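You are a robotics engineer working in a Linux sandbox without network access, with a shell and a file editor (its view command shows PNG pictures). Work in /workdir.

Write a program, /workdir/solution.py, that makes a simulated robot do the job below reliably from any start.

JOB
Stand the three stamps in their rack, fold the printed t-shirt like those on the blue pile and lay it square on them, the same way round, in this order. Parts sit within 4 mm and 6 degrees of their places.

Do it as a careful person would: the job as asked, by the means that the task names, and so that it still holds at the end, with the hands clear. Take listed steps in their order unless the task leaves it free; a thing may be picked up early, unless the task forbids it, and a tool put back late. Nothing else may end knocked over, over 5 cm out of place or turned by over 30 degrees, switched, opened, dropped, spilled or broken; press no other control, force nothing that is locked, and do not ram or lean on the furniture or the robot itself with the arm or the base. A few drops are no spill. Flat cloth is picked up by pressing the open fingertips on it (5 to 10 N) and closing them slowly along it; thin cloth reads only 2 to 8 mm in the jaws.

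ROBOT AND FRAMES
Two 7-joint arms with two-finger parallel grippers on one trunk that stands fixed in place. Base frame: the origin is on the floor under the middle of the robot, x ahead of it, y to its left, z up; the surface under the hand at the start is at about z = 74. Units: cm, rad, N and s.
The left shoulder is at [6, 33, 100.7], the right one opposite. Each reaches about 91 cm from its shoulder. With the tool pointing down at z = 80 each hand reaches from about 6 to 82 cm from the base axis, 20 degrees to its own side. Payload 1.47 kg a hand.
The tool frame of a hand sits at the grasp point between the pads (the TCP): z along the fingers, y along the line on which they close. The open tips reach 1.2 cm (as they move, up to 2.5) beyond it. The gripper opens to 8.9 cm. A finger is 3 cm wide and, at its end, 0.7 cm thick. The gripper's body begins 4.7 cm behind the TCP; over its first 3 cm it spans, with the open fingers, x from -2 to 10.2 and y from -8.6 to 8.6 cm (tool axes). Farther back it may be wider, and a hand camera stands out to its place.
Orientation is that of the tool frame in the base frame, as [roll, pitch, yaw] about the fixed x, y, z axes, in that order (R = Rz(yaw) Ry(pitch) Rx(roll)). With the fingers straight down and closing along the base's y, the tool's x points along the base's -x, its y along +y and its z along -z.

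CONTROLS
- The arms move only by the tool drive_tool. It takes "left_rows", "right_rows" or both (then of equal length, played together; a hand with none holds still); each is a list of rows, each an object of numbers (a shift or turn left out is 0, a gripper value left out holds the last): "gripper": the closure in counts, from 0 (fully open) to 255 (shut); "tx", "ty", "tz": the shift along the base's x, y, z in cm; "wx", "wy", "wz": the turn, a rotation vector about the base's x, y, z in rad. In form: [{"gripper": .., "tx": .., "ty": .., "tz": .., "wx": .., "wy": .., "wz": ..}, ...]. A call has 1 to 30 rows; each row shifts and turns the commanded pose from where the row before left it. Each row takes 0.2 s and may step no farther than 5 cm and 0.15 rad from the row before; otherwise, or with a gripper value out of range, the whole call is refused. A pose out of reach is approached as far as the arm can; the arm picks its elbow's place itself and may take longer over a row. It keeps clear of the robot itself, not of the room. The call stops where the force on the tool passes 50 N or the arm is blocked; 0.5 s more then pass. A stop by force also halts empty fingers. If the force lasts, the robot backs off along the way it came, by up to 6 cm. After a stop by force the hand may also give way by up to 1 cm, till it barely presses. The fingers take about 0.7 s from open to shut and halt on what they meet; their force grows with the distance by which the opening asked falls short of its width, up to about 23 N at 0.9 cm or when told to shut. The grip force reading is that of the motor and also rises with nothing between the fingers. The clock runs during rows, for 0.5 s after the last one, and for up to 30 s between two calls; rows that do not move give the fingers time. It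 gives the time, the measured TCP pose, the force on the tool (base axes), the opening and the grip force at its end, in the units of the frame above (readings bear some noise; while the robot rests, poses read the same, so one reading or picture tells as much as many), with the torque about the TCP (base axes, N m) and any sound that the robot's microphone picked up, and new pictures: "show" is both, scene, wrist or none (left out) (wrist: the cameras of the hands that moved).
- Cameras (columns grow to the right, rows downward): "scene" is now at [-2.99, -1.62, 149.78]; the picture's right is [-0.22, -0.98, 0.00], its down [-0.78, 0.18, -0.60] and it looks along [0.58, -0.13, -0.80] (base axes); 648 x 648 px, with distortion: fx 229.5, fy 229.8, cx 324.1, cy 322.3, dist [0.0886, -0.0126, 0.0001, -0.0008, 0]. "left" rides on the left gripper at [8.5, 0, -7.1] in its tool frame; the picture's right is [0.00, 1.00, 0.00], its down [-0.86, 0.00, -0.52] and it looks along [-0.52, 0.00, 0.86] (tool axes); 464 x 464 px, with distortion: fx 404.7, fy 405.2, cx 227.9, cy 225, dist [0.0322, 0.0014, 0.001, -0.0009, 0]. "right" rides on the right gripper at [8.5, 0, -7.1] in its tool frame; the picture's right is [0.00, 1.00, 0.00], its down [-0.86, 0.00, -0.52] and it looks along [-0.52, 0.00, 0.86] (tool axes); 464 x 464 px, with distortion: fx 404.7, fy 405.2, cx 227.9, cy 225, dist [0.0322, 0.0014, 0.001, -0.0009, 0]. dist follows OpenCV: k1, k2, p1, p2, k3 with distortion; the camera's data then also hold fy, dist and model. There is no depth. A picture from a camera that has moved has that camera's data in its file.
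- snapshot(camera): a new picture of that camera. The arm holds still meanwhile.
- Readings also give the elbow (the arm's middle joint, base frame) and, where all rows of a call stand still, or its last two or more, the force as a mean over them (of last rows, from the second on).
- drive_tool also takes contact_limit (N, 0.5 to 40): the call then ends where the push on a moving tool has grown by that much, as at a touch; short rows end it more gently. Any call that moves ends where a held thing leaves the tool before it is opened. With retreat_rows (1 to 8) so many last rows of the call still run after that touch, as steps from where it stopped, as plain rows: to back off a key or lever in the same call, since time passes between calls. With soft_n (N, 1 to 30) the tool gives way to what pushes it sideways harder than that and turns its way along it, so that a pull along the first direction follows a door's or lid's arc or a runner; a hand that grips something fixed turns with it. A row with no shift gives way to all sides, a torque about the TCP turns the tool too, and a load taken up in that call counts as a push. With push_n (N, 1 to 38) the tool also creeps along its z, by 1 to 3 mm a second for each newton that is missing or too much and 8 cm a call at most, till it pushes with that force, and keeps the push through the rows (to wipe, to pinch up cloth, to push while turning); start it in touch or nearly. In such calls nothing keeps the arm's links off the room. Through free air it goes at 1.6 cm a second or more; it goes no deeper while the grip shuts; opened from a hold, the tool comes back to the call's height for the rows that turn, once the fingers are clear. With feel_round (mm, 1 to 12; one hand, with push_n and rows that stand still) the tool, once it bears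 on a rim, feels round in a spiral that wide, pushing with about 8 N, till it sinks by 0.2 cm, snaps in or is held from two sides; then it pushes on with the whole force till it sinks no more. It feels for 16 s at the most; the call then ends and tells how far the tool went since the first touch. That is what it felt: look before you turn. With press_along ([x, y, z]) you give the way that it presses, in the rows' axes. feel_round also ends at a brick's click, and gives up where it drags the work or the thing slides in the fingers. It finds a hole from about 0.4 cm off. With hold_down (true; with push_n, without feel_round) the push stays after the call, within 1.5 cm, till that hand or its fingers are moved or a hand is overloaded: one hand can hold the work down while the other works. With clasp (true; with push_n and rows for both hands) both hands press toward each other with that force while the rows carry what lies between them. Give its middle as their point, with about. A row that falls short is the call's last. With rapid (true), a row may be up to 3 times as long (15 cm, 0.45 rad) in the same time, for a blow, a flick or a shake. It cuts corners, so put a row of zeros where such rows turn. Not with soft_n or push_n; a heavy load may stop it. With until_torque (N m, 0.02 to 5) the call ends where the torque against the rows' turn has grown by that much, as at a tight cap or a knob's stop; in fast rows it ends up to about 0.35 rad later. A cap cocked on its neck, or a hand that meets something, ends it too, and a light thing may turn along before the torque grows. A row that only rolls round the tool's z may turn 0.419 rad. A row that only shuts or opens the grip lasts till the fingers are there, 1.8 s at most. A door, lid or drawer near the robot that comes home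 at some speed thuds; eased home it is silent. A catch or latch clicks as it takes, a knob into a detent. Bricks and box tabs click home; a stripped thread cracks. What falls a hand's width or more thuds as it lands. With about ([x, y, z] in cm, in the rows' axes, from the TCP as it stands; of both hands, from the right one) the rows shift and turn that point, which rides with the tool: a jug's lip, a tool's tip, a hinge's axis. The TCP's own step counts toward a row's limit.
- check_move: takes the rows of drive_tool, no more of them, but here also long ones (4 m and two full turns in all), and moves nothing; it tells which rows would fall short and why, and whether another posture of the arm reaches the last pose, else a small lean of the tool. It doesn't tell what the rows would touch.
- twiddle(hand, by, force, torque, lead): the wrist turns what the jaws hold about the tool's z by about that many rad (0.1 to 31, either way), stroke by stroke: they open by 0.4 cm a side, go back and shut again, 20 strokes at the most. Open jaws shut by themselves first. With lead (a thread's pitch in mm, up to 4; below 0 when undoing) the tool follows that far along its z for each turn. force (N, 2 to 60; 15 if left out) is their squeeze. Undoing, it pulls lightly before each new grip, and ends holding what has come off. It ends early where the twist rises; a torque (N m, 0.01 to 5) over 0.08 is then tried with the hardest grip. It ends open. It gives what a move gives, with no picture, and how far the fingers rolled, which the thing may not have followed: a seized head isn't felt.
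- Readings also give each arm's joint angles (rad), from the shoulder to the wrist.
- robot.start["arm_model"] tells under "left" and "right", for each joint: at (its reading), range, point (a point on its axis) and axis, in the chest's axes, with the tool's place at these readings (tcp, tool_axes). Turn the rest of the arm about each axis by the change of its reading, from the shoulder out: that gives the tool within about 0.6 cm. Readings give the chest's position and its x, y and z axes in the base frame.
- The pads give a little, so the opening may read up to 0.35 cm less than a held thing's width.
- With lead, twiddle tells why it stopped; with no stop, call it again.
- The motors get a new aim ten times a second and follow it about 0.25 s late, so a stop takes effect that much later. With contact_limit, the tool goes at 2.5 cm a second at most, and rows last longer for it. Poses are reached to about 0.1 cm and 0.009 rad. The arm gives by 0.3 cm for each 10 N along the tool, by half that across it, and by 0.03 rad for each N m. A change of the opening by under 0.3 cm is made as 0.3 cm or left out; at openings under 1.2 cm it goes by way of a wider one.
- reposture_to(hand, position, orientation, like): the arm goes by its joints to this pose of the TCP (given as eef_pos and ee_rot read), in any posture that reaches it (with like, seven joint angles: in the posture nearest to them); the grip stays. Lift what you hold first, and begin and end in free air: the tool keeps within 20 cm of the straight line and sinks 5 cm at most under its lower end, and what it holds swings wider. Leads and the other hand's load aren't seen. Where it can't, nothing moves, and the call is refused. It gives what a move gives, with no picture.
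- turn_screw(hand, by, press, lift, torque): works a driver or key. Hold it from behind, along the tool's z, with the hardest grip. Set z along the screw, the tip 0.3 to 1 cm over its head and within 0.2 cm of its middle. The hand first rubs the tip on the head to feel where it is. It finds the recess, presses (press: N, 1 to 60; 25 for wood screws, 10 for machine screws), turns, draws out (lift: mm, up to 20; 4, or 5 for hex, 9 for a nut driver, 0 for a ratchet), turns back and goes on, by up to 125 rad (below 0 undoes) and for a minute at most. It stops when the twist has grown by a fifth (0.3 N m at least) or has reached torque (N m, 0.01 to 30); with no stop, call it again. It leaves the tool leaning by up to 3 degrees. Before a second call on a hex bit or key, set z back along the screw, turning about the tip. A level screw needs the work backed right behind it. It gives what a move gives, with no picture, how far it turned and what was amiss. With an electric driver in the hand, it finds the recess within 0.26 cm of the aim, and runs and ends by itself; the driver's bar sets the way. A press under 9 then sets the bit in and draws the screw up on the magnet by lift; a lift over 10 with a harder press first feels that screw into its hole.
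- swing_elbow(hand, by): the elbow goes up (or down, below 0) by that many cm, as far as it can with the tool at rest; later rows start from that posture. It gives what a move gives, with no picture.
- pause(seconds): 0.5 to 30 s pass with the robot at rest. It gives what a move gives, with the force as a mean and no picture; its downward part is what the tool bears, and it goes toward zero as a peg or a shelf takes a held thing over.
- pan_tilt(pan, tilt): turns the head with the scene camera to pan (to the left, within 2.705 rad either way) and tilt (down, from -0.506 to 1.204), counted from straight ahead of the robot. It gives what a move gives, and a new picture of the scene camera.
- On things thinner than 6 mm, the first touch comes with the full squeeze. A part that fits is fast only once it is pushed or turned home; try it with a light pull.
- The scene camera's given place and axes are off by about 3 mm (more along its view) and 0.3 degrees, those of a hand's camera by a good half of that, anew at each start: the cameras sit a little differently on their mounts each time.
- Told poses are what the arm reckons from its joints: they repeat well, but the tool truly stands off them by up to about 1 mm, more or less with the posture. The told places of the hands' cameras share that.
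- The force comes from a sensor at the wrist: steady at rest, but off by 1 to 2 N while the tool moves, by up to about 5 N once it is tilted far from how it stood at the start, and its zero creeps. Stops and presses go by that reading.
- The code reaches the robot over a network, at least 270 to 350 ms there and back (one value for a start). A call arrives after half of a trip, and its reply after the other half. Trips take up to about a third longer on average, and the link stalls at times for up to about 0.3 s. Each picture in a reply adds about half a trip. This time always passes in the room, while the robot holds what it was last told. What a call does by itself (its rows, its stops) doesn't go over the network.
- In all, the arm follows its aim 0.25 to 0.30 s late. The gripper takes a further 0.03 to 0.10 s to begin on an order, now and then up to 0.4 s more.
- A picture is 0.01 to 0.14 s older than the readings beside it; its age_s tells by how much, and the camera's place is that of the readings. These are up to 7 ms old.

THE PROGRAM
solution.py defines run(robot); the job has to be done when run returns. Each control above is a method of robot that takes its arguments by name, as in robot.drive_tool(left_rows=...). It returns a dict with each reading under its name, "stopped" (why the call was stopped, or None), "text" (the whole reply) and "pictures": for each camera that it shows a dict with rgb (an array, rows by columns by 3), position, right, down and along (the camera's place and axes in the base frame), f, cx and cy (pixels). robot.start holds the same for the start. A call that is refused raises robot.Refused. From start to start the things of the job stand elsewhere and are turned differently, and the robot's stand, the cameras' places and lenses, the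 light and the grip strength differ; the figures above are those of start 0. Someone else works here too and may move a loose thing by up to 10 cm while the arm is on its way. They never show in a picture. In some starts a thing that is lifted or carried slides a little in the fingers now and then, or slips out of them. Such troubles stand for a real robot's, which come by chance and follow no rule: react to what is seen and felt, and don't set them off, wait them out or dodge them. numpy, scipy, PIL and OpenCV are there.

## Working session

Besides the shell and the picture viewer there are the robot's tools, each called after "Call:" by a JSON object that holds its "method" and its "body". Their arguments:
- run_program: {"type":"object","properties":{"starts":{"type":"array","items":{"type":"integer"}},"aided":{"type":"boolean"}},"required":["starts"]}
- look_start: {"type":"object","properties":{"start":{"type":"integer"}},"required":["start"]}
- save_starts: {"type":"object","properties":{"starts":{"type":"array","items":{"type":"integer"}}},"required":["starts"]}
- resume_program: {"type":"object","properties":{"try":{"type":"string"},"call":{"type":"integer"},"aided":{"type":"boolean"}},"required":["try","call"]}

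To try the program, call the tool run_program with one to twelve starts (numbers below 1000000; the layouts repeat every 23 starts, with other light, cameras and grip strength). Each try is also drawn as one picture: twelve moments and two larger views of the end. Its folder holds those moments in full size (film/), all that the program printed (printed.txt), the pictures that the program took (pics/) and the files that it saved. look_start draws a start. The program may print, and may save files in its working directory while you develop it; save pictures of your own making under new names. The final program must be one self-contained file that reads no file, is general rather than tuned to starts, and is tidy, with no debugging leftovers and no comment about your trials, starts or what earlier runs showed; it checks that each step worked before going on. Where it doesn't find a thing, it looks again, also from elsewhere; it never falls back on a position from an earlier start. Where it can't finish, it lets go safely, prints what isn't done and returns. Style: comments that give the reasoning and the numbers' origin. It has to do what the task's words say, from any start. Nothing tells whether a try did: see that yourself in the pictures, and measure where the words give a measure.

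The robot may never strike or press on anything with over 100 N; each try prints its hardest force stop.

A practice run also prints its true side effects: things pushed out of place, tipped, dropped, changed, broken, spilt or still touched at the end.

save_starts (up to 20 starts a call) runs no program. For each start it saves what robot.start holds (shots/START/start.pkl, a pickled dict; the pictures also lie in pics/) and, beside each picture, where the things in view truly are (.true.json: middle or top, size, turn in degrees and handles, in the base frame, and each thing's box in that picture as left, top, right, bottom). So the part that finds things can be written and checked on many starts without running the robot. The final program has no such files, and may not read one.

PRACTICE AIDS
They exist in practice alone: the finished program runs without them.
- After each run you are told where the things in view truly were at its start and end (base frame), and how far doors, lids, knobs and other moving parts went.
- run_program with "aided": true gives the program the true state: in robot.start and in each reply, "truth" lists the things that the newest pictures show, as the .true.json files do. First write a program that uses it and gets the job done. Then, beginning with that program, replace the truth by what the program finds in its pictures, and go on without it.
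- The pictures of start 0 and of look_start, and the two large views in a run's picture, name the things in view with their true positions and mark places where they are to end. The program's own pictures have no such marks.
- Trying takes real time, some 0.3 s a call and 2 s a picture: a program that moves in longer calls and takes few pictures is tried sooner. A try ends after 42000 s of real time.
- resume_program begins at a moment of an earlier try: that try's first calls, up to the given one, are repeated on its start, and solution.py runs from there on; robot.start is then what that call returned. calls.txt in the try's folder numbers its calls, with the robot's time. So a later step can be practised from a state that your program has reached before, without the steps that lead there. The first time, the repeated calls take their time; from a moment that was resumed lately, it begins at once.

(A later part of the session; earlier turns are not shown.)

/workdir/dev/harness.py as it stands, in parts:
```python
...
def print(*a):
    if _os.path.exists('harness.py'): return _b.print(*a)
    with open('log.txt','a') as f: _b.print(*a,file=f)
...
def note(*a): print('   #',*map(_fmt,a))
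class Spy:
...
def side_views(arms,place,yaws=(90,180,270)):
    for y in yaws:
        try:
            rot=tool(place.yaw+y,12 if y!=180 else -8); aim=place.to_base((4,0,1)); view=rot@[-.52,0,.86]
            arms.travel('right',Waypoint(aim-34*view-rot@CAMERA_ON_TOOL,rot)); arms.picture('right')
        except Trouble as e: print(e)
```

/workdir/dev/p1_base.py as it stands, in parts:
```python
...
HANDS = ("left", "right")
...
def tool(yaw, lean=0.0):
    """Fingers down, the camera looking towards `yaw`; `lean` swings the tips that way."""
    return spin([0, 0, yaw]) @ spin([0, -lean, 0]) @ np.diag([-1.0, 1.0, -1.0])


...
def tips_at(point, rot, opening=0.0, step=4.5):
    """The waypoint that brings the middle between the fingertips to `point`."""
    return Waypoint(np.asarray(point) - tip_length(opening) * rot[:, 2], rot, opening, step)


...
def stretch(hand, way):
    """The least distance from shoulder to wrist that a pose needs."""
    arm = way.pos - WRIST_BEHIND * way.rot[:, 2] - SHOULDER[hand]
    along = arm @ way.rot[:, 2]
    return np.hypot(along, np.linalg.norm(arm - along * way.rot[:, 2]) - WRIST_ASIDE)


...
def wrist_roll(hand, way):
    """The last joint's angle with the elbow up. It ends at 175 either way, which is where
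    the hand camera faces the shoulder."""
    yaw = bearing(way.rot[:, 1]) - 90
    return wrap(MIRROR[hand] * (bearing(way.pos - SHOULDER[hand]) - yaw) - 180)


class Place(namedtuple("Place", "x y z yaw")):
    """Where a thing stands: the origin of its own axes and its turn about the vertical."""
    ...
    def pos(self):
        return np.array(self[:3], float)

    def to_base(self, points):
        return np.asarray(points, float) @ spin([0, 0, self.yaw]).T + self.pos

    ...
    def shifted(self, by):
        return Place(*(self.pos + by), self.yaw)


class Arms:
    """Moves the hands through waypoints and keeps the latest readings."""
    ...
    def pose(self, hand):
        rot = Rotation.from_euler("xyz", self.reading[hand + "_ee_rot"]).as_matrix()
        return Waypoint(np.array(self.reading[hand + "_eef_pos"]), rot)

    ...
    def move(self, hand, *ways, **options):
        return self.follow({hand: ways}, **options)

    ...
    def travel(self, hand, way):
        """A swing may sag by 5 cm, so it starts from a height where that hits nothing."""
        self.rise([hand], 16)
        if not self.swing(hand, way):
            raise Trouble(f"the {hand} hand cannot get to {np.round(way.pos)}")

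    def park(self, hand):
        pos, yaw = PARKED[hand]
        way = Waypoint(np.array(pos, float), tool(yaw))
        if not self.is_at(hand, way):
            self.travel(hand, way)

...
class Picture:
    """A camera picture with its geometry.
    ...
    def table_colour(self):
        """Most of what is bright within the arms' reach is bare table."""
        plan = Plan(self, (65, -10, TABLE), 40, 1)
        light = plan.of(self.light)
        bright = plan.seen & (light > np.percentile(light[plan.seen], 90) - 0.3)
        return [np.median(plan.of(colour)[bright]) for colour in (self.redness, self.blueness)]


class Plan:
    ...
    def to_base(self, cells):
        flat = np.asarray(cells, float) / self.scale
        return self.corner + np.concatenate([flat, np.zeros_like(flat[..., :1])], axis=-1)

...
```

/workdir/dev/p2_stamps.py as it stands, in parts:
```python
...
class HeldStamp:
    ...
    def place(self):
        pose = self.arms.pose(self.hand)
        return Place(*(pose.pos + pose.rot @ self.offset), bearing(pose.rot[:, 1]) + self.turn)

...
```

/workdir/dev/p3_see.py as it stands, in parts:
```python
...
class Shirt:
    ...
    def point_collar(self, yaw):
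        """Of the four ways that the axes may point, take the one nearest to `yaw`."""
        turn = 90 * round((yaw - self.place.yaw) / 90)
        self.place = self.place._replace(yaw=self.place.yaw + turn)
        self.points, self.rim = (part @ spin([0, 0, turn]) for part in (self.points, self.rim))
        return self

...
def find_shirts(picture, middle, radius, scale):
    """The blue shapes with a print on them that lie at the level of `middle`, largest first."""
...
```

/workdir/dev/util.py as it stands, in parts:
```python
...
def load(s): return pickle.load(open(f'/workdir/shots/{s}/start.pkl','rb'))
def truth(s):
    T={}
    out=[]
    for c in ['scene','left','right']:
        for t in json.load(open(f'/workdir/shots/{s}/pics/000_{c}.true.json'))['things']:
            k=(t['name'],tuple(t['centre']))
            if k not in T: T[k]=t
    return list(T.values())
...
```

View /workdir/dev/a.png

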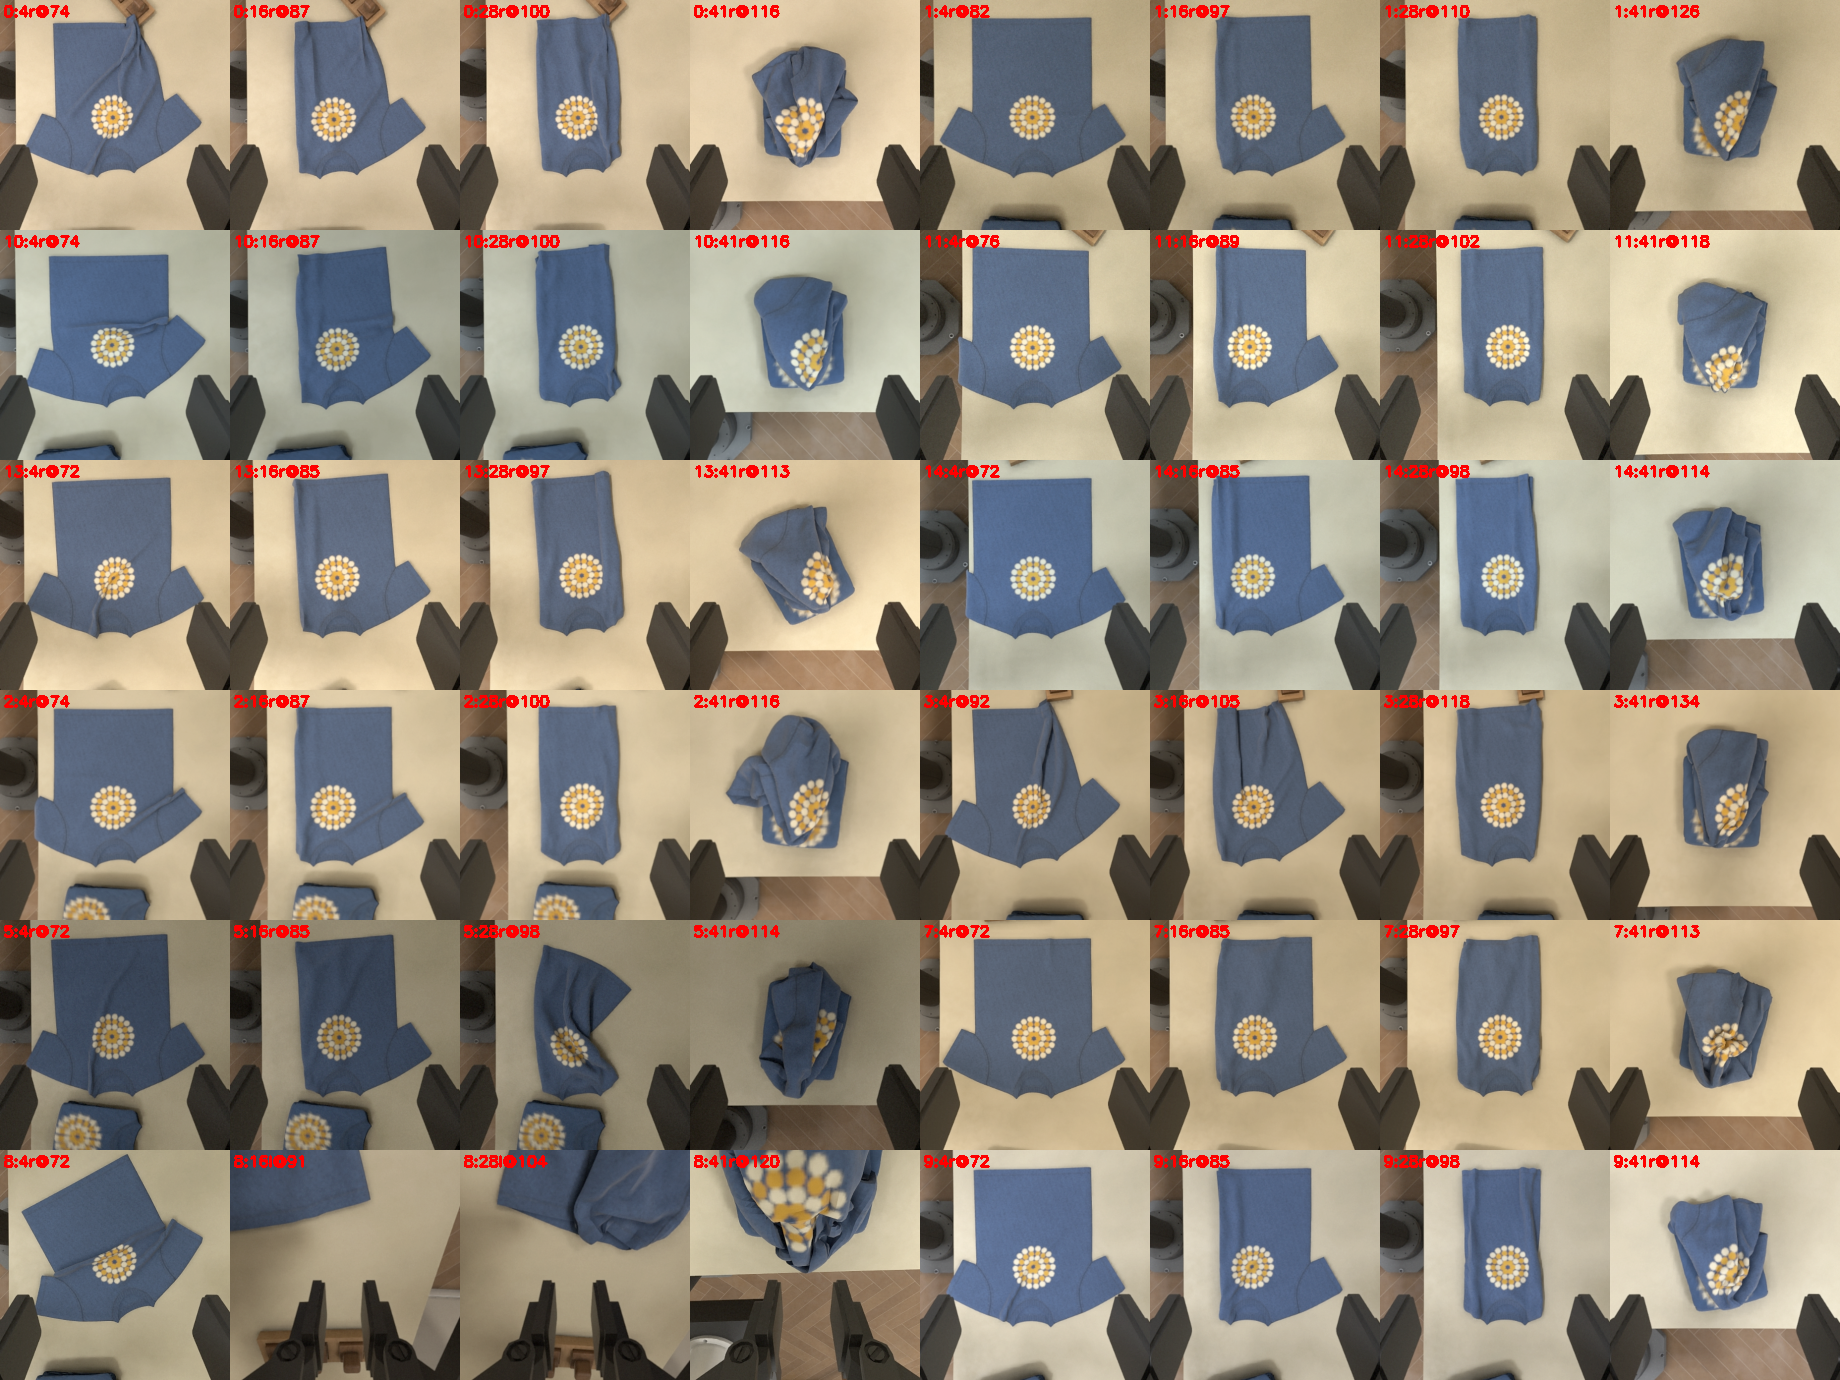

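```bash
cd /workdir/dev && cat > e6.py <<'EOF'
def run(robot):
    robot=Spy(robot)
    arms=Arms(robot)
    for h in HANDS: arms.park(h)
    arms.reading=robot.pan_tilt(pan=-0.3,tilt=0.93)
    t=max((t for t in robot.truth if t['name'].startswith('folded')),key=lambda t:t['centre'][2]); print(t)
    pile=Place(*t['centre'][:2],74,t['yaw']+90)
    rot=tool(pile.yaw+180)
    arms.travel('right',tips_at(pile.to_base((0,0,16)),rot,0))
    for x,y in ((0,0),(0,7.5),(-9,0),(9,5)):
        arms.move('right',tips_at(pile.to_base((x,y,5.5)),rot,0))
        arms.move('right',tips_at(pile.to_base((x,y,3)),rot,0,0.2),contact_limit=3)
        note('top',x,y,arms.pose('right').pos[2]-2.4)
        arms.move('right',tips_at(pile.to_base((x,y,6)),rot,0))
    rot=tool(pile.yaw+90)
    arms.travel('right',tips_at(pile.to_base((0,-14,16)),rot,8.9))
    arms.move('right',tips_at(pile.to_base((0,-14,0.6)),rot,8.9,2),show='wrist')
    arms.move('right',tips_at(pile.to_base((0,-9,0.6)),rot,8.9,0.3),contact_limit=10,show='both')
    print([(t['centre'],t['yaw']) for t in robot.truth if t['name'].startswith('folded')])
    arms.move('right',tips_at(pile.to_base((0,-14,0.6)),rot,8.9,2))
    side_views(arms,pile._replace(z=77).shifted([-4,0,0]),(70,180,290))
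EOF
cat p1_base.py p2_stamps.py p3_see.py harness.py e6.py > ../solution.py
```

```text
(no output)
```

Call:
{"method": "run_program", "body": {"starts": [1], "aided": true}}

```text
start 1: the program ran to its end; ended at 64 s after 30 calls; force stops 0; side effects: none; picture: runs/010_start1/film.png
truly, at the start (base frame, cm): stamp rack middle [43.0, 39.3, 75.0], turned 146.0 degrees; carved stamp middle [45.3, 7.9, 76.3], turned -146.0 degrees; carved stamp middle [48.5, 17.3, 76.3], turned -104.0 degrees; carved stamp middle [62.3, 16.2, 76.3], turned -65.0 degrees; printed t-shirt middle [55.1, -15.0, 74.2], its own corners (two of the hem, then the upper outer ends) [[32.0, 1.7, 74.2], [32.0, -31.6, 74.2], [66.6, -40.2, 74.3], [66.6, 10.2, 74.3]], the middle of its top edge [75.4, -15.0, 74.2], 100% lying open
truly, at the end (base frame, cm): stamp rack middle [43.0, 39.3, 75.0], turned 146.0 degrees; carved stamp middle [45.3, 7.9, 76.3], turned -146.0 degrees; carved stamp middle [48.5, 17.3, 76.3], turned -104.0 degrees; carved stamp middle [62.3, 16.2, 76.3], turned -65.0 degrees; printed t-shirt middle [55.1, -15.0, 74.2], its own corners (two of the hem, then the upper outer ends) [[32.0, 1.7, 74.2], [32.0, -31.6, 74.2], [66.6, -40.2, 74.3], [66.6, 10.2, 74.3]], the middle of its top edge [75.4, -15.0, 74.2], 100% lying open; folded blue t-shirt middle [51.7, -50.8, 77.1], turned -90.0 degrees; folded blue t-shirt middle [52.7, -51.6, 75.0], turned -92.0 degrees
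```

```bash
cd /workdir/dev && cut -c1-250 ../runs/010_start1/log.txt | grep -E "top|^\[|^\{|@1[89]|@20"; python3 sh2.py 010 1 r : 380 5
```

```text
{'name': 'folded blue t-shirt', 'centre': [52.0, -52.9, 77.1], 'size': [18.9, 22.9, 2.1], 'yaw': -94.0, 'tilt': 0, 'foot_top_z': [76.1, 78.2]}
@7 [20|14] drive r:[52.03, -52.9, 80.52] F[-0.2, -0.3, 0.2] w0.0 e[20, -39, 127] j[-0.4, 0.3, -0.0, 2.1, -0.0, 0.7, -0.3] stopped in row 9 (right hand): the force on the tool changed by as much as was asked; the commanded pose now lies on the row's l
   # top 0.0 0.0 78.12
@10 [25|19] drive r:[52.52, -45.42, 80.53] F[0.0, 0.0, 0.3] w0.0 e[19, -37, 127] j[-0.3, 0.3, 0.0, 2.2, -0.0, 0.7, -0.2] stopped in row 9 (right hand): the force on the tool changed by as much as was asked; the commanded pose now lies on the row's li
   # top 0.0 7.5 78.13
@13 [31|24] drive r:[43.05, -52.29, 80.53] F[0.2, -0.1, 0.0] w0.0 e[14, -37, 129] j[-0.4, 0.1, -0.1, 2.4, -0.0, 0.6, -0.4] stopped in row 10 (right hand): the force on the tool changed by as much as was asked; the commanded pose now lies on the row's
   # top -9.0 0.0 78.13
@16 [37|30] drive r:[61.36, -48.59, 80.48] F[-0.2, 0.1, 0.5] w0.0 e[25, -38, 123] j[-0.3, 0.5, 0.0, 1.8, -0.0, 0.8, -0.2] stopped in row 10 (right hand): the force on the tool changed by as much as was asked; the commanded pose now lies on the row's 
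   # top 9.0 5.0 78.08
@18 [39|33] drive r:[61.3, -48.48, 89.96] F[0.3, -0.1, -0.3] w0.0 e[22, -37, 126] j[-0.3, 0.4, 0.0, 1.7, 0.0, 1.0, -0.2] 
@19 [42|36] repos r:[51.02, -66.81, 91.21] F[0.2, -0.1, 0.1] w0.0 e[19, -41, 126] j[-0.5, 0.4, -0.1, 1.7, 0.1, 1.0, 1.0] 
@20 [44|37] drive r:[51.04, -66.82, 91.24] F[0.0, -0.1, 0.1] w8.87 e[19, -41, 126] j[-0.5, 0.4, -0.1, 1.7, 0.1, 1.0, 1.0] 
[([52.7, -51.6, 75.0], -92.0), ([51.7, -50.8, 77.1], -90.0)]
5
```

View /workdir/dev/a.png

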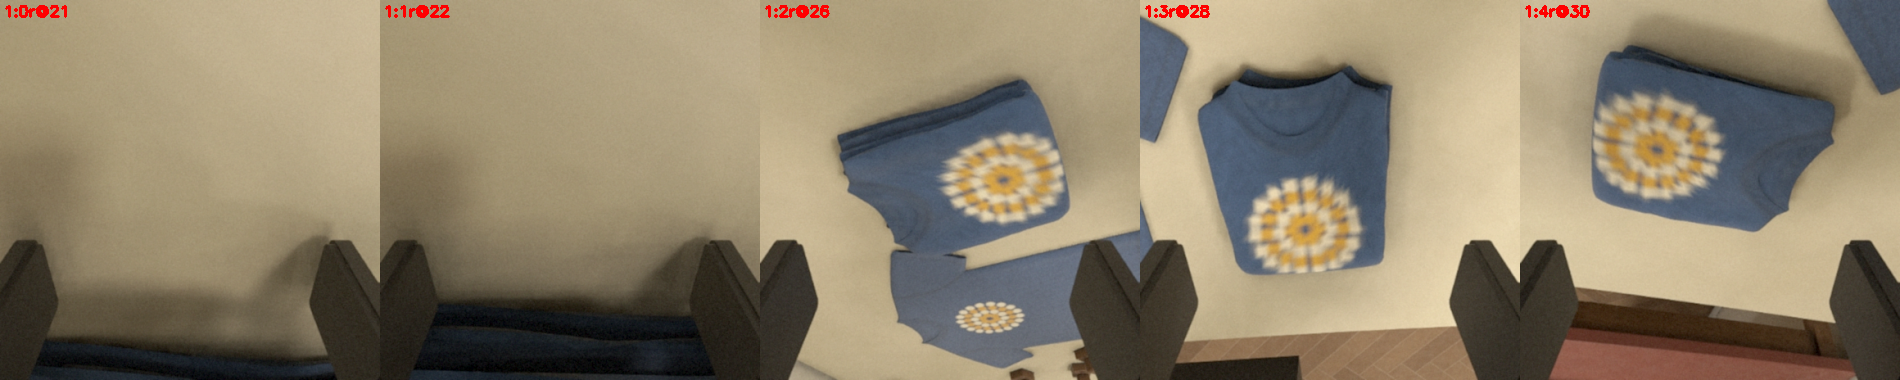

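```bash
cd /workdir/dev && python3 sh2.py 009 all slr 3 300 6; for s in 0 1 10 11 13 14 2 3 5 7 8 9; do echo $s $(grep -E '# (spots|next)' ../runs/009_start$s/log.txt | sed 's/# next place//; s/# spots/S/; s/, 0.0\]/]/g; s/74.4, //'); done; python3 - <<'EOF'
from util import *
exec(''.join(open(f).read() for f in ('p1_base.py','p2_stamps.py','p3_see.py','harness.py')))
L=[]
for n in range(23):
    T=truth(n); c=[t for t in T if t['name'].startswith('printed')][0]['centre']; r=[t for t in T if t['name']=='stamp rack']
    d=load(n)['pictures']['scene']; sc=Picture(d,Picture(d).table_colour())
    p=[s for s in find_shirts(sc,(60,-40,78.1),70,2) if s.middle[1]<c[1]-25]
    if p:
        p=p[0].point_collar(0); pc=p.place.to_base((4.9,0,0)); pl=(round(pc[0],1),round(pc[1],1),round(p.place.yaw))
    else: pl=None
    L.append((n,round(c[0]-23.1),c[1],(*r[0]['centre'][:2],r[0]['yaw']) if r else None,pl and tuple(map(float,pl)))); print(L[-1])
pickle.dump(L,open('layouts.pkl','wb'))
EOF
```

```text
12
0 [63.45, -19.4, -44.88] [0.0, 0.0] 14.42 S [[-8.8, 9.6], [3.2, -12.0]] 18.41 [59.8, -17.0, -90.0] [0.0, 0.0] 14.87 S [[-20.8, 2.4], [5.6, 0.0]] 18.33
1 [58.28, -16.81, -45.0] [0.0, 0.0] 0.22 S [[-4.0, 12.0], [-6.4, -12.0]] 17.63 [54.8, -17.0, -90.0] [0.0, 0.0] 0.0 S [[-16.0, 4.8], [8.0, -7.2]] 17.85
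10 [63.01, -16.87, -44.88] [0.0, 1.0] 1.57 S [[-11.2, 12.0], [-11.2, -12.0]] 16.9 [59.3, -17.0, -90.0] [0.0, 0.0] 0.0 S [[-11.2, 4.8], [8.0, -7.2]] 17.55
11 [69.38, -24.48, -44.62] [0.0, 0.0] 0.0 S [[-20.8, 12.0], [-1.6, -12.0]] 20.68 [61.8, -17.0, -90.0] [0.0, -1.0] 1.33 S [[-23.2, 0.0], [5.6, -2.4]] 17.58
13 [63.34, -24.33, -45.0] [0.0, -1.0] 1.0 S [[-13.6, 12.0], [0.8, -12.0]] 16.99 [60.0, -17.0, -90.0] [-3.0, -11.0] 14.84 S [[-23.2, 2.4], [5.6, 0.0]] 18.65
14 [68.52, -24.37, -45.0] [0.0, 0.0] 0.0 S [[-20.8, 12.0], [0.8, -12.0]] 20.5 [60.3, -17.0, -90.0] [0.0, 0.0] 0.0 S [[-16.0, 7.2], [10.4, 0.0]] 17.49
2 [66.0, -17.02, -44.88] [2.0, 8.0] 10.4 S [[-8.8, 12.0], [-4.0, -9.6]] 18.23 [60.0, -17.0, -90.0] [-2.0, -2.0] 3.78 S [[-11.2, 4.8], [8.0, -7.2]] 17.73
3 [66.07, -16.96, -45.12] [0.0, 0.0] 0.0 S [[-16.0, 9.6], [0.8, -12.0]] 16.66 [60.0, -17.0, -90.0] [0.0, 0.0] 14.91 S [[-20.8, 0.0], [5.6, 0.0]] 18.07
5 [65.95, -14.45, -44.88] [2.0, 8.0] 10.62 S [[-16.0, 9.6], [0.8, -12.0]] 15.39 [60.0, -17.0, -90.0] [0.0, 0.0] 3.45 S [[-23.2, -4.8], [5.6, -2.4]] 17.47
7 [63.4, -24.59, -45.0] [0.0, 0.0] 0.0 S [[-13.6, 12.0], [3.2, -12.0]] 19.34 [59.8, -17.0, -90.0] [-1.0, -7.0] 7.36 S [[-20.8, 0.0], [8.0, 0.0]] 18.26
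8 [58.72, -19.33, -45.0] [0.0, 3.0] 3.21 S [[-4.0, 12.0], [0.8, -12.0]] 16.24 [57.35, -17.28, -62.12] [0.0, 0.0] 0.0 S [[-8.8, 12.0], [0.8, -12.0]] 16.76 [55.3, -17.0, -90.0] [0.0, 0.0] 0.0 S [[-8.8, 7.2], [3.2, -12.0]] 16.5
9 [66.1, -19.48, -44.88] [0.0, 2.0] 2.0 S [[-11.2, 12.0], [5.6, -9.6]] 16.28 [60.0, -17.0, -90.0] [0.0, 0.0] 0.0 S [[-20.8, 0.0], [5.6, -2.4]] 17.61
(0, 37, -20.0, (57.5, 13.5, 180.0), (54.2, -58.4, -2.0))
(1, 32, -15.0, (43.0, 39.3, 146.0), (50.8, -53.1, -4.0))
(2, 42, -15.0, (73.5, 23.8, -161.0), (54.9, -47.5, -6.0))
(3, 42, -15.0, (66.5, 21.9, -172.0), (62.4, -52.8, -4.0))
(4, 42, -25.0, (65.5, 29.1, -174.0), (59.2, -65.9, 13.0))
(5, 42, -10.0, (73.0, 28.8, 97.0), (55.3, -42.8, -9.0))
(6, 42, -20.0, (71.0, 27.4, -111.0), (58.8, -57.8, -3.0))
(7, 37, -30.0, (54.9, 11.7, -85.0), (53.0, -66.6, -11.0))
(8, 32, -20.0, (45.6, 27.4, -86.0), (46.5, -54.9, -2.0))
(9, 42, -20.0, (62.5, 24.0, 95.0), (53.7, -57.1, 12.0))
(10, 37, -15.0, (59.4, 32.5, 93.0), (49.3, -52.8, 4.0))
(11, 47, -30.0, (74.0, 19.0, 53.0), (69.8, -68.1, -6.0))
(12, 47, -30.0, (60.7, 19.5, -86.0), (67.8, -69.1, -3.0))
(13, 37, -30.0, (67.7, 10.6, -88.0), (52.3, -70.6, 26.0))
(14, 47, -30.0, (62.9, 20.0, 112.0), (57.6, -67.3, 4.0))
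(15, 32, -10.0, (61.3, 36.8, -164.0), (43.2, -49.2, 14.0))
(16, 37, -20.0, (68.9, 18.3, 54.0), (50.1, -60.8, 15.0))
(17, 42, -10.0, (64.4, 28.6, -5.0), (56.0, -46.5, 11.0))
(18, 37, -25.0, (69.3, 17.2, -102.0), (57.2, -64.5, -13.0))
(19, 47, -25.0, (60.5, 28.7, 131.0), (66.4, -64.4, -12.0))
(20, 37, -10.0, (65.5, 32.0, 27.0), (62.7, -47.6, -14.0))
(21, 37, -20.0, (59.5, 24.6, -109.0), (51.8, -56.5, 4.0))
(22, 37, -20.0, (62.8, 26.8, -74.0), (60.7, -59.4, 0.0))
```

View /workdir/dev/a.png

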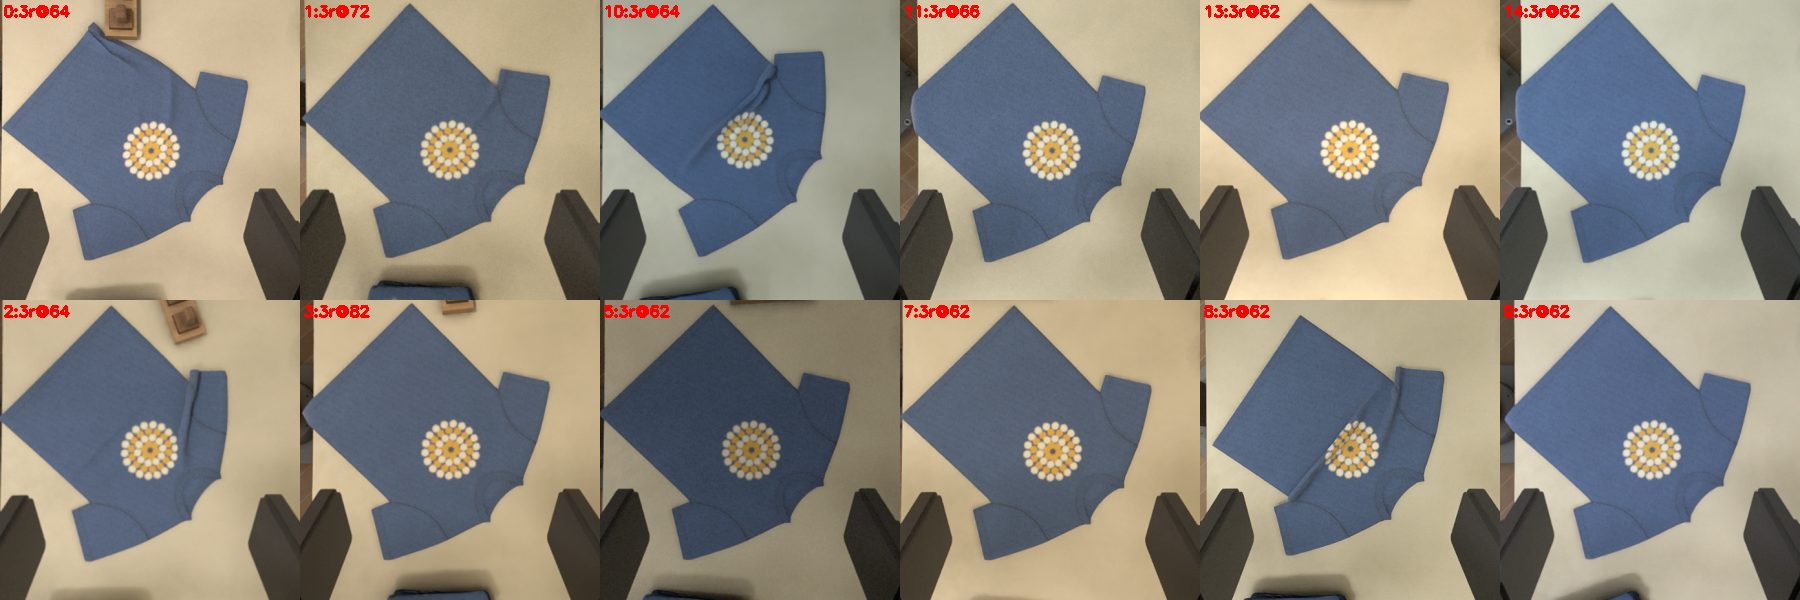

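```bash
cd /workdir/dev && cat > e7.py <<'EOF'
def run(robot):
    robot=Spy(robot)
    arms=Arms(robot)
    key=robot.start['left_eef_pos'][0]
    mid={43.52:(55,-15),43.8:(58,-5),43.85:(48,-22),49.49:(50,-10)}[key]
    for lean in (0,12):
      for yaw in (10,-20,-40,-55,-70,-85):
        for h in HANDS: arms.park(h)
        P=Place(*mid,83,yaw)
        def W(h,d):
            s=1 if h=='left' else -1
            return tips_at(P.to_base((0,s*d,0)),tool(yaw-90*s,lean),3.5,1.0)
        try:
            arms.travel('right',W('right',6.5))
            w=W('left',6.5); w=w._replace(pos=w.pos+(-2,14,0)); arms.travel('left',w)
        except Trouble as e: print('RES',lean,yaw,e); continue
        res=[]
        for d in (6.5,4.5):
            arms.move('left',W('left',d)._replace(step=2)); res+=[np.linalg.norm(arms.pose('left').pos-W('left',d).pos),stretch('left',W('left',d))]
        note('RES',mid,lean,yaw,res,wrist_roll('left',w),wrist_roll('right',W('right',6.5)))
        arms.move('left',w._replace(step=4))
EOF
cat p1_base.py p2_stamps.py p3_see.py harness.py e7.py > ../solution.py
```

```text
(no output)
```

Call:
{"method": "run_program", "body": {"starts": [0,13,14,1], "aided": true}}

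```text
start 0: the program ran to its end; ended at 327 s after 108 calls; force stops 0; side effects: none; picture: runs/011_start0/film.png
truly, at the start (base frame, cm): stamp rack middle [57.5, 13.5, 75.0], turned 180.0 degrees; carved stamp middle [41.9, 6.9, 76.3], turned 143.0 degrees; carved stamp middle [48.8, 26.9, 76.3], turned -168.0 degrees; carved stamp middle [47.8, 16.4, 76.3], turned 112.0 degrees; printed t-shirt middle [60.1, -20.0, 74.2], its own corners (two of the hem, then the upper outer ends) [[37.0, -3.3, 74.2], [37.0, -36.6, 74.2], [71.6, -45.2, 74.3], [71.6, 5.2, 74.3]], the middle of its top edge [80.4, -20.0, 74.2], 100% lying open
truly, at the end (base frame, cm): stamp rack middle [57.5, 13.5, 75.0], turned 180.0 degrees; carved stamp middle [41.9, 6.9, 76.3], turned 143.0 degrees; carved stamp middle [48.8, 26.9, 76.3], turned -168.0 degrees; carved stamp middle [47.8, 16.4, 76.3], turned 112.0 degrees; printed t-shirt middle [60.1, -20.0, 74.2], its own corners (two of the hem, then the upper outer ends) [[37.0, -3.3, 74.2], [37.0, -36.6, 74.2], [71.6, -45.2, 74.3], [71.6, 5.2, 74.3]], the middle of its top edge [80.4, -20.0, 74.2], 100% lying open; alum jar middle [100.5, 7.0, 79.4], turned -90.0 degrees; folded blue t-shirt middle [54.7, -59.0, 77.1], turned -92.0 degrees

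start 13: the program ran to its end; ended at 319 s after 108 calls; force stops 0; side effects: none; picture: runs/011_start13/film.png
truly, at the start (base frame, cm): stamp rack middle [67.7, 10.6, 75.0], turned -88.0 degrees; carved stamp middle [59.9, 20.1, 76.3], turned -46.0 degrees; carved stamp middle [45.5, -6.5, 76.3], turned 19.0 degrees; carved stamp middle [58.3, -0.7, 76.3], turned -76.0 degrees; printed t-shirt middle [60.1, -30.0, 74.2], its own corners (two of the hem, then the upper outer ends) [[37.0, -13.3, 74.2], [37.0, -46.6, 74.2], [71.6, -55.2, 74.3], [71.6, -4.8, 74.3]], the middle of its top edge [80.4, -30.0, 74.2], 100% lying open
truly, at the end (base frame, cm): stamp rack middle [67.7, 10.6, 75.0], turned -88.0 degrees; carved stamp middle [59.9, 20.1, 76.3], turned -46.0 degrees; carved stamp middle [45.5, -6.5, 76.3], turned 19.0 degrees; carved stamp middle [58.3, -0.7, 76.3], turned -76.0 degrees; printed t-shirt middle [60.1, -30.0, 74.2], its own corners (two of the hem, then the upper outer ends) [[37.0, -13.3, 74.2], [37.0, -46.6, 74.2], [71.6, -55.2, 74.3], [71.6, -4.8, 74.3]], the middle of its top edge [80.4, -30.0, 74.2], 100% lying open; indigo jar middle [98.5, 18.0, 79.4], turned -90.0 degrees; lid middle [100.5, -3.0, 84.4], turned -90.0 degrees; lid middle [102.5, 7.0, 84.4], turned -90.0 degrees; alum jar middle [100.5, -3.0, 79.4], turned -90.0 degrees; madder jar middle [102.5, 7.0, 79.4], turned -90.0 degrees

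start 14: the program ran to its end; ended at 346 s after 108 calls; force stops 0; side effects: none; picture: runs/011_start14/film.png
truly, at the start (base frame, cm): stamp rack middle [62.9, 20.0, 75.0], turned 112.0 degrees; carved stamp middle [47.5, 8.0, 76.3], turned -3.0 degrees; carved stamp middle [64.9, -4.1, 76.3], turned 113.0 degrees; carved stamp middle [54.3, -3.6, 76.3], turned 10.0 degrees; printed t-shirt middle [70.1, -30.0, 74.2], its own corners (two of the hem, then the upper outer ends) [[47.0, -13.3, 74.2], [47.0, -46.6, 74.2], [81.6, -55.2, 74.3], [81.6, -4.8, 74.3]], the middle of its top edge [90.4, -30.0, 74.2], 100% lying open
truly, at the end (base frame, cm): stamp rack middle [62.9, 20.0, 75.0], turned 112.0 degrees; carved stamp middle [47.5, 8.0, 76.3], turned -3.0 degrees; carved stamp middle [64.9, -4.1, 76.3], turned 113.0 degrees; carved stamp middle [54.3, -3.6, 76.3], turned 10.0 degrees; printed t-shirt middle [70.1, -30.0, 74.2], its own corners (two of the hem, then the upper outer ends) [[47.0, -13.3, 74.2], [47.0, -46.6, 74.2], [81.6, -55.2, 74.3], [81.6, -4.8, 74.3]], the middle of its top edge [90.4, -30.0, 74.2], 100% lying open

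start 1: the program ran to its end; ended at 330 s after 108 calls; force stops 0; side effects: none; picture: runs/011_start1/film.png
truly, at the start (base frame, cm): stamp rack middle [43.0, 39.3, 75.0], turned 146.0 degrees; carved stamp middle [45.3, 7.9, 76.3], turned -146.0 degrees; carved stamp middle [48.5, 17.3, 76.3], turned -104.0 degrees; carved stamp middle [62.3, 16.2, 76.3], turned -65.0 degrees; printed t-shirt middle [55.1, -15.0, 74.2], its own corners (two of the hem, then the upper outer ends) [[32.0, 1.7, 74.2], [32.0, -31.6, 74.2], [66.6, -40.2, 74.3], [66.6, 10.2, 74.3]], the middle of its top edge [75.4, -15.0, 74.2], 100% lying open
truly, at the end (base frame, cm): stamp rack middle [43.0, 39.3, 75.0], turned 146.0 degrees; carved stamp middle [45.3, 7.9, 76.3], turned -146.0 degrees; carved stamp middle [48.5, 17.3, 76.3], turned -104.0 degrees; carved stamp middle [62.3, 16.2, 76.3], turned -65.0 degrees; printed t-shirt middle [55.1, -15.0, 74.2], its own corners (two of the hem, then the upper outer ends) [[32.0, 1.7, 74.2], [32.0, -31.6, 74.2], [66.6, -40.2, 74.3], [66.6, 10.2, 74.3]], the middle of its top edge [75.4, -15.0, 74.2], 100% lying open; folded blue t-shirt middle [52.0, -52.9, 77.1], turned -94.0 degrees
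```

```bash
cd /workdir/runs; grep -h RES 011*/log.txt; grep -h -E "REFUSED|stopped|short|itself" 011*/log.txt | cut -c1-330 | head -12
```

```text
   # RES [55.0, -15.0] 0.0 10.0 [0.08, 56.6, 0.1, 58.14] 131.03 93.03
   # RES [55.0, -15.0] 0.0 -20.0 [0.11, 59.32, 0.05, 59.99] 99.54 124.26
   # RES [55.0, -15.0] 0.0 -40.0 [0.07, 61.52, 0.05, 61.51] 79.56 146.2
   # RES [55.0, -15.0] 0.0 -55.0 [0.13, 63.18, 0.09, 62.66] 65.05 163.1
   # RES [55.0, -15.0] 0.0 -70.0 [0.09, 64.72, 0.07, 63.74] 50.89 -179.81
   # RES [55.0, -15.0] 0.0 -85.0 [1.54, 66.06, 1.81, 64.68] 37.01 -162.71
   # RES [55.0, -15.0] 12.0 10.0 [0.14, 52.2, 0.13, 53.68] 130.63 92.48
   # RES [55.0, -15.0] 12.0 -20.0 [0.13, 57.55, 0.1, 58.08] 99.05 123.78
   # RES [55.0, -15.0] 12.0 -40.0 [0.12, 61.78, 0.08, 61.6] 79.09 145.86
   # RES [55.0, -15.0] 12.0 -55.0 [0.09, 64.9, 0.07, 64.24] 64.63 162.92
   # RES [55.0, -15.0] 12.0 -70.0 [4.31, 67.78, 4.7, 66.68] 50.54 -179.8
   # RES [55.0, -15.0] 12.0 -85.0 [7.76, 70.23, 7.7, 68.78] 36.75 -162.52
   # RES [50.0, -10.0] 0.0 10.0 [0.04, 49.66, 0.09, 51.19] 128.94 100.19
   # RES [50.0, -10.0] 0.0 -20.0 [0.09, 52.38, 0.08, 53.04] 97.37 132.02
   # RES [50.0, -10.0] 0.0 -40.0 [0.02, 54.58, 0.1, 54.56] 77.48 154.35
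   # RES [50.0, -10.0] 0.0 -55.0 [0.06, 56.23, 0.11, 55.7] 63.1 171.49
   # RES [50.0, -10.0] 0.0 -70.0 [0.2, 57.77, 0.04, 56.78] 49.1 -171.26
   # RES [50.0, -10.0] 0.0 -85.0 [0.11, 59.09, 0.09, 57.71] 35.39 -154.13
   # RES [50.0, -10.0] 12.0 10.0 [0.12, 45.28, 0.04, 46.73] 128.47 99.62
   # RES [50.0, -10.0] 12.0 -20.0 [0.13, 50.7, 0.15, 51.18] 96.81 131.55
   # RES [50.0, -10.0] 12.0 -40.0 [0.06, 54.93, 0.03, 54.72] 76.96 154.07
   # RES [50.0, -10.0] 12.0 -55.0 [0.01, 58.04, 0.09, 57.34] 62.64 171.39
   # RES [50.0, -10.0] 12.0 -70.0 [0.06, 60.89, 0.1, 59.77] 48.72 -171.16
   # RES [50.0, -10.0] 12.0 -85.0 [0.09, 63.31, 0.04, 61.84] 35.11 -153.84
   # RES [58.0, -5.0] 0.0 10.0 [0.04, 53.12, 0.03, 54.45] 119.8 102.12
   # RES [58.0, -5.0] 0.0 -20.0 [0.07, 56.09, 0.02, 56.48] 88.91 133.74
   # RES [58.0, -5.0] 0.0 -40.0 [0.1, 58.32, 0.17, 58.02] 69.35 155.71
   # RES [58.0, -5.0] 0.0 -55.0 [0.11, 59.92, 0.05, 59.14] 55.12 172.47
   # RES [58.0, -5.0] 0.0 -70.0 [0.06, 61.36, 0.22, 60.15] 41.21 -170.68
   # RES [58.0, -5.0] 0.0 -85.0 [0.11, 62.54, 0.06, 60.98] 27.54 -153.93
   # RES [58.0, -5.0] 12.0 10.0 [0.1, 49.37, 0.12, 50.6] 119.33 101.64
   # RES [58.0, -5.0] 12.0 -20.0 [0.14, 55.21, 0.04, 55.42] 88.4 133.36
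   # RES [58.0, -5.0] 12.0 -40.0 [0.14, 59.45, 0.1, 58.98] 68.89 155.49
   # RES [58.0, -5.0] 12.0 -55.0 [0.11, 62.44, 0.05, 61.52] 54.73 172.4
   # RES [58.0, -5.0] 12.0 -70.0 [0.15, 65.08, 0.12, 63.77] 40.91 -170.59
   # RES [58.0, -5.0] 12.0 -85.0 [3.66, 67.23, 3.08, 65.62] 27.32 -153.69
   # RES [48.0, -22.0] 0.0 10.0 [0.03, 56.68, 0.11, 58.39] 141.67 86.09
   # RES [48.0, -22.0] 0.0 -20.0 [0.02, 59.07, 0.09, 60.02] 109.57 117.01
   # RES [48.0, -22.0] 0.0 -40.0 [0.08, 61.2, 0.13, 61.48] 89.19 139.04
   # RES [48.0, -22.0] 0.0 -55.0 [0.06, 62.87, 0.09, 62.64] 74.43 156.21
   # RES [48.0, -22.0] 0.0 -70.0 [0.09, 64.5, 0.11, 63.77] 60.06 173.74
   # RES [48.0, -22.0] 0.0 -85.0 [1.11, 65.96, 0.1, 64.79] 46.02 -168.63
   # RES [48.0, -22.0] 12.0 10.0 [0.07, 51.75, 0.06, 53.43] 141.33 85.44
   # RES [48.0, -22.0] 12.0 -20.0 [0.14, 56.5, 0.06, 57.31] 109.08 116.38
   # RES [48.0, -22.0] 12.0 -40.0 [0.04, 60.62, 0.09, 60.73] 88.7 138.56
   # RES [48.0, -22.0] 12.0 -55.0 [0.02, 63.8, 0.04, 63.4] 73.97 155.91
   # RES [48.0, -22.0] 12.0 -70.0 [2.45, 66.84, 2.69, 65.97] 59.66 173.66
   # RES [48.0, -22.0] 12.0 -85.0 [5.93, 69.54, 6.11, 68.28] 45.7 -168.48
@52 [160|111] drive l:[61.21, -12.92, 85.33] F[0.0, 0.3, -0.4] w3.46 e[29, 14, 104] j[0.7, 1.3, 0.0, 0.3, -0.0, 1.5, 0.8] left hand out of reach, approached as far as the arm can: row 8 (row 8: the arm is stretched; short by 1.5 cm and 0.0 rad)
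@53 [162|112] drive l:[60.78, -13.35, 85.4] F[-0.4, 0.3, -0.1] w3.46 e[29, 14, 103] j[0.7, 1.3, 0.0, 0.3, -0.0, 1.5, 0.8] left hand out of reach, approached as far as the arm can: row 1 (row 1: the arm would meet the other arm; short by 0.6 cm and 0.0 rad)
@97 [301|202] drive l:[60.87, -8.36, 85.3] F[-0.3, 0.2, 0.1] w3.46 e[30, 17, 106] j[0.6, 1.2, 0.0, 0.5, 0.1, 1.6, 0.9] left hand out of reach, approached as far as the arm can: row 6 (row 6: the arm is stretched; short by 0.7 cm and 0.0 rad)
@98 [302|202] drive l:[60.67, -8.7, 85.27] F[-0.2, 0.4, -0.2] w3.46 e[30, 17, 106] j[0.6, 1.2, 0.0, 0.5, 0.1, 1.6, 0.9] left hand out of reach, approached as far as the arm can: row 1 (row 1: the arm is stretched; short by 1.3 cm and 0.0 rad)
@106 [324|215] drive l:[60.82, -6.72, 85.34] F[-0.3, 0.5, -0.1] w3.46 e[31, 17, 106] j[0.6, 1.2, 0.1, 0.4, 0.1, 1.7, 0.7] left hand out of reach, approached as far as the arm can: row 4 (row 4: the arm is stretched; short by 0.7 cm and 0.0 rad)
@107 [325|216] drive l:[60.73, -6.9, 85.33] F[-0.2, 0.4, -0.1] w3.46 e[31, 17, 106] j[0.6, 1.2, 0.1, 0.4, 0.1, 1.7, 0.7] left hand out of reach, approached as far as the arm can: row 1 (row 1: the arm is stretched; short by 1.8 cm and 0.0 rad)
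@106 [316|212] drive l:[64.22, -0.81, 85.24] F[-0.3, -0.1, 0.8] w3.47 e[32, 19, 105] j[0.5, 1.2, 0.0, 0.4, 0.1, 1.7, 0.6] left hand out of reach, approached as far as the arm can: row 7 (row 7: the arm is stretched; short by 1.9 cm and 0.0 rad)
@107 [317|213] drive l:[63.81, -1.6, 85.23] F[-0.3, -0.6, 0.7] w3.47 e[32, 19, 105] j[0.5, 1.2, 0.0, 0.4, 0.1, 1.7, 0.6] left hand out of reach, approached as far as the arm can: row 1 (row 1: the arm is stretched; short by 1.0 cm and 0.0 rad)
@52 [172|119] drive l:[54.12, -20.38, 85.36] F[0.0, 0.3, 0.0] w3.49 e[26, 11, 105] j[0.8, 1.3, 0.0, 0.4, -0.0, 1.5, 0.9] left hand out of reach, approached as far as the arm can: row 8 (row 8: the arm is stretched; short by 1.1 cm and 0.0 rad)
@97 [318|217] drive l:[54.16, -17.2, 85.22] F[-0.1, 0.4, 0.1] w3.49 e[28, 13, 104] j[0.7, 1.3, 0.0, 0.3, 0.2, 1.6, 1.1] left hand out of reach, approached as far as the arm can: row 7 (row 7: the arm is stretched; short by 0.6 cm and 0.0 rad)
@98 [319|217] drive l:[53.61, -17.77, 85.23] F[0.0, 0.2, 0.2] w3.49 e[28, 13, 104] j[0.7, 1.3, 0.0, 0.3, 0.2, 1.6, 1.1] left hand out of reach, approached as far as the arm can: row 1 (row 1: the arm is stretched; short by 1.0 cm and 0.0 rad)
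@106 [343|233] drive l:[54.1, -15.52, 85.4] F[0.2, 0.4, 0.1] w3.49 e[28, 13, 105] j[0.7, 1.3, 0.0, 0.4, 0.1, 1.7, 0.8] left hand out of reach, approached as far as the arm can: row 5 (row 5: the arm is stretched; short by 0.7 cm and 0.0 rad)
```

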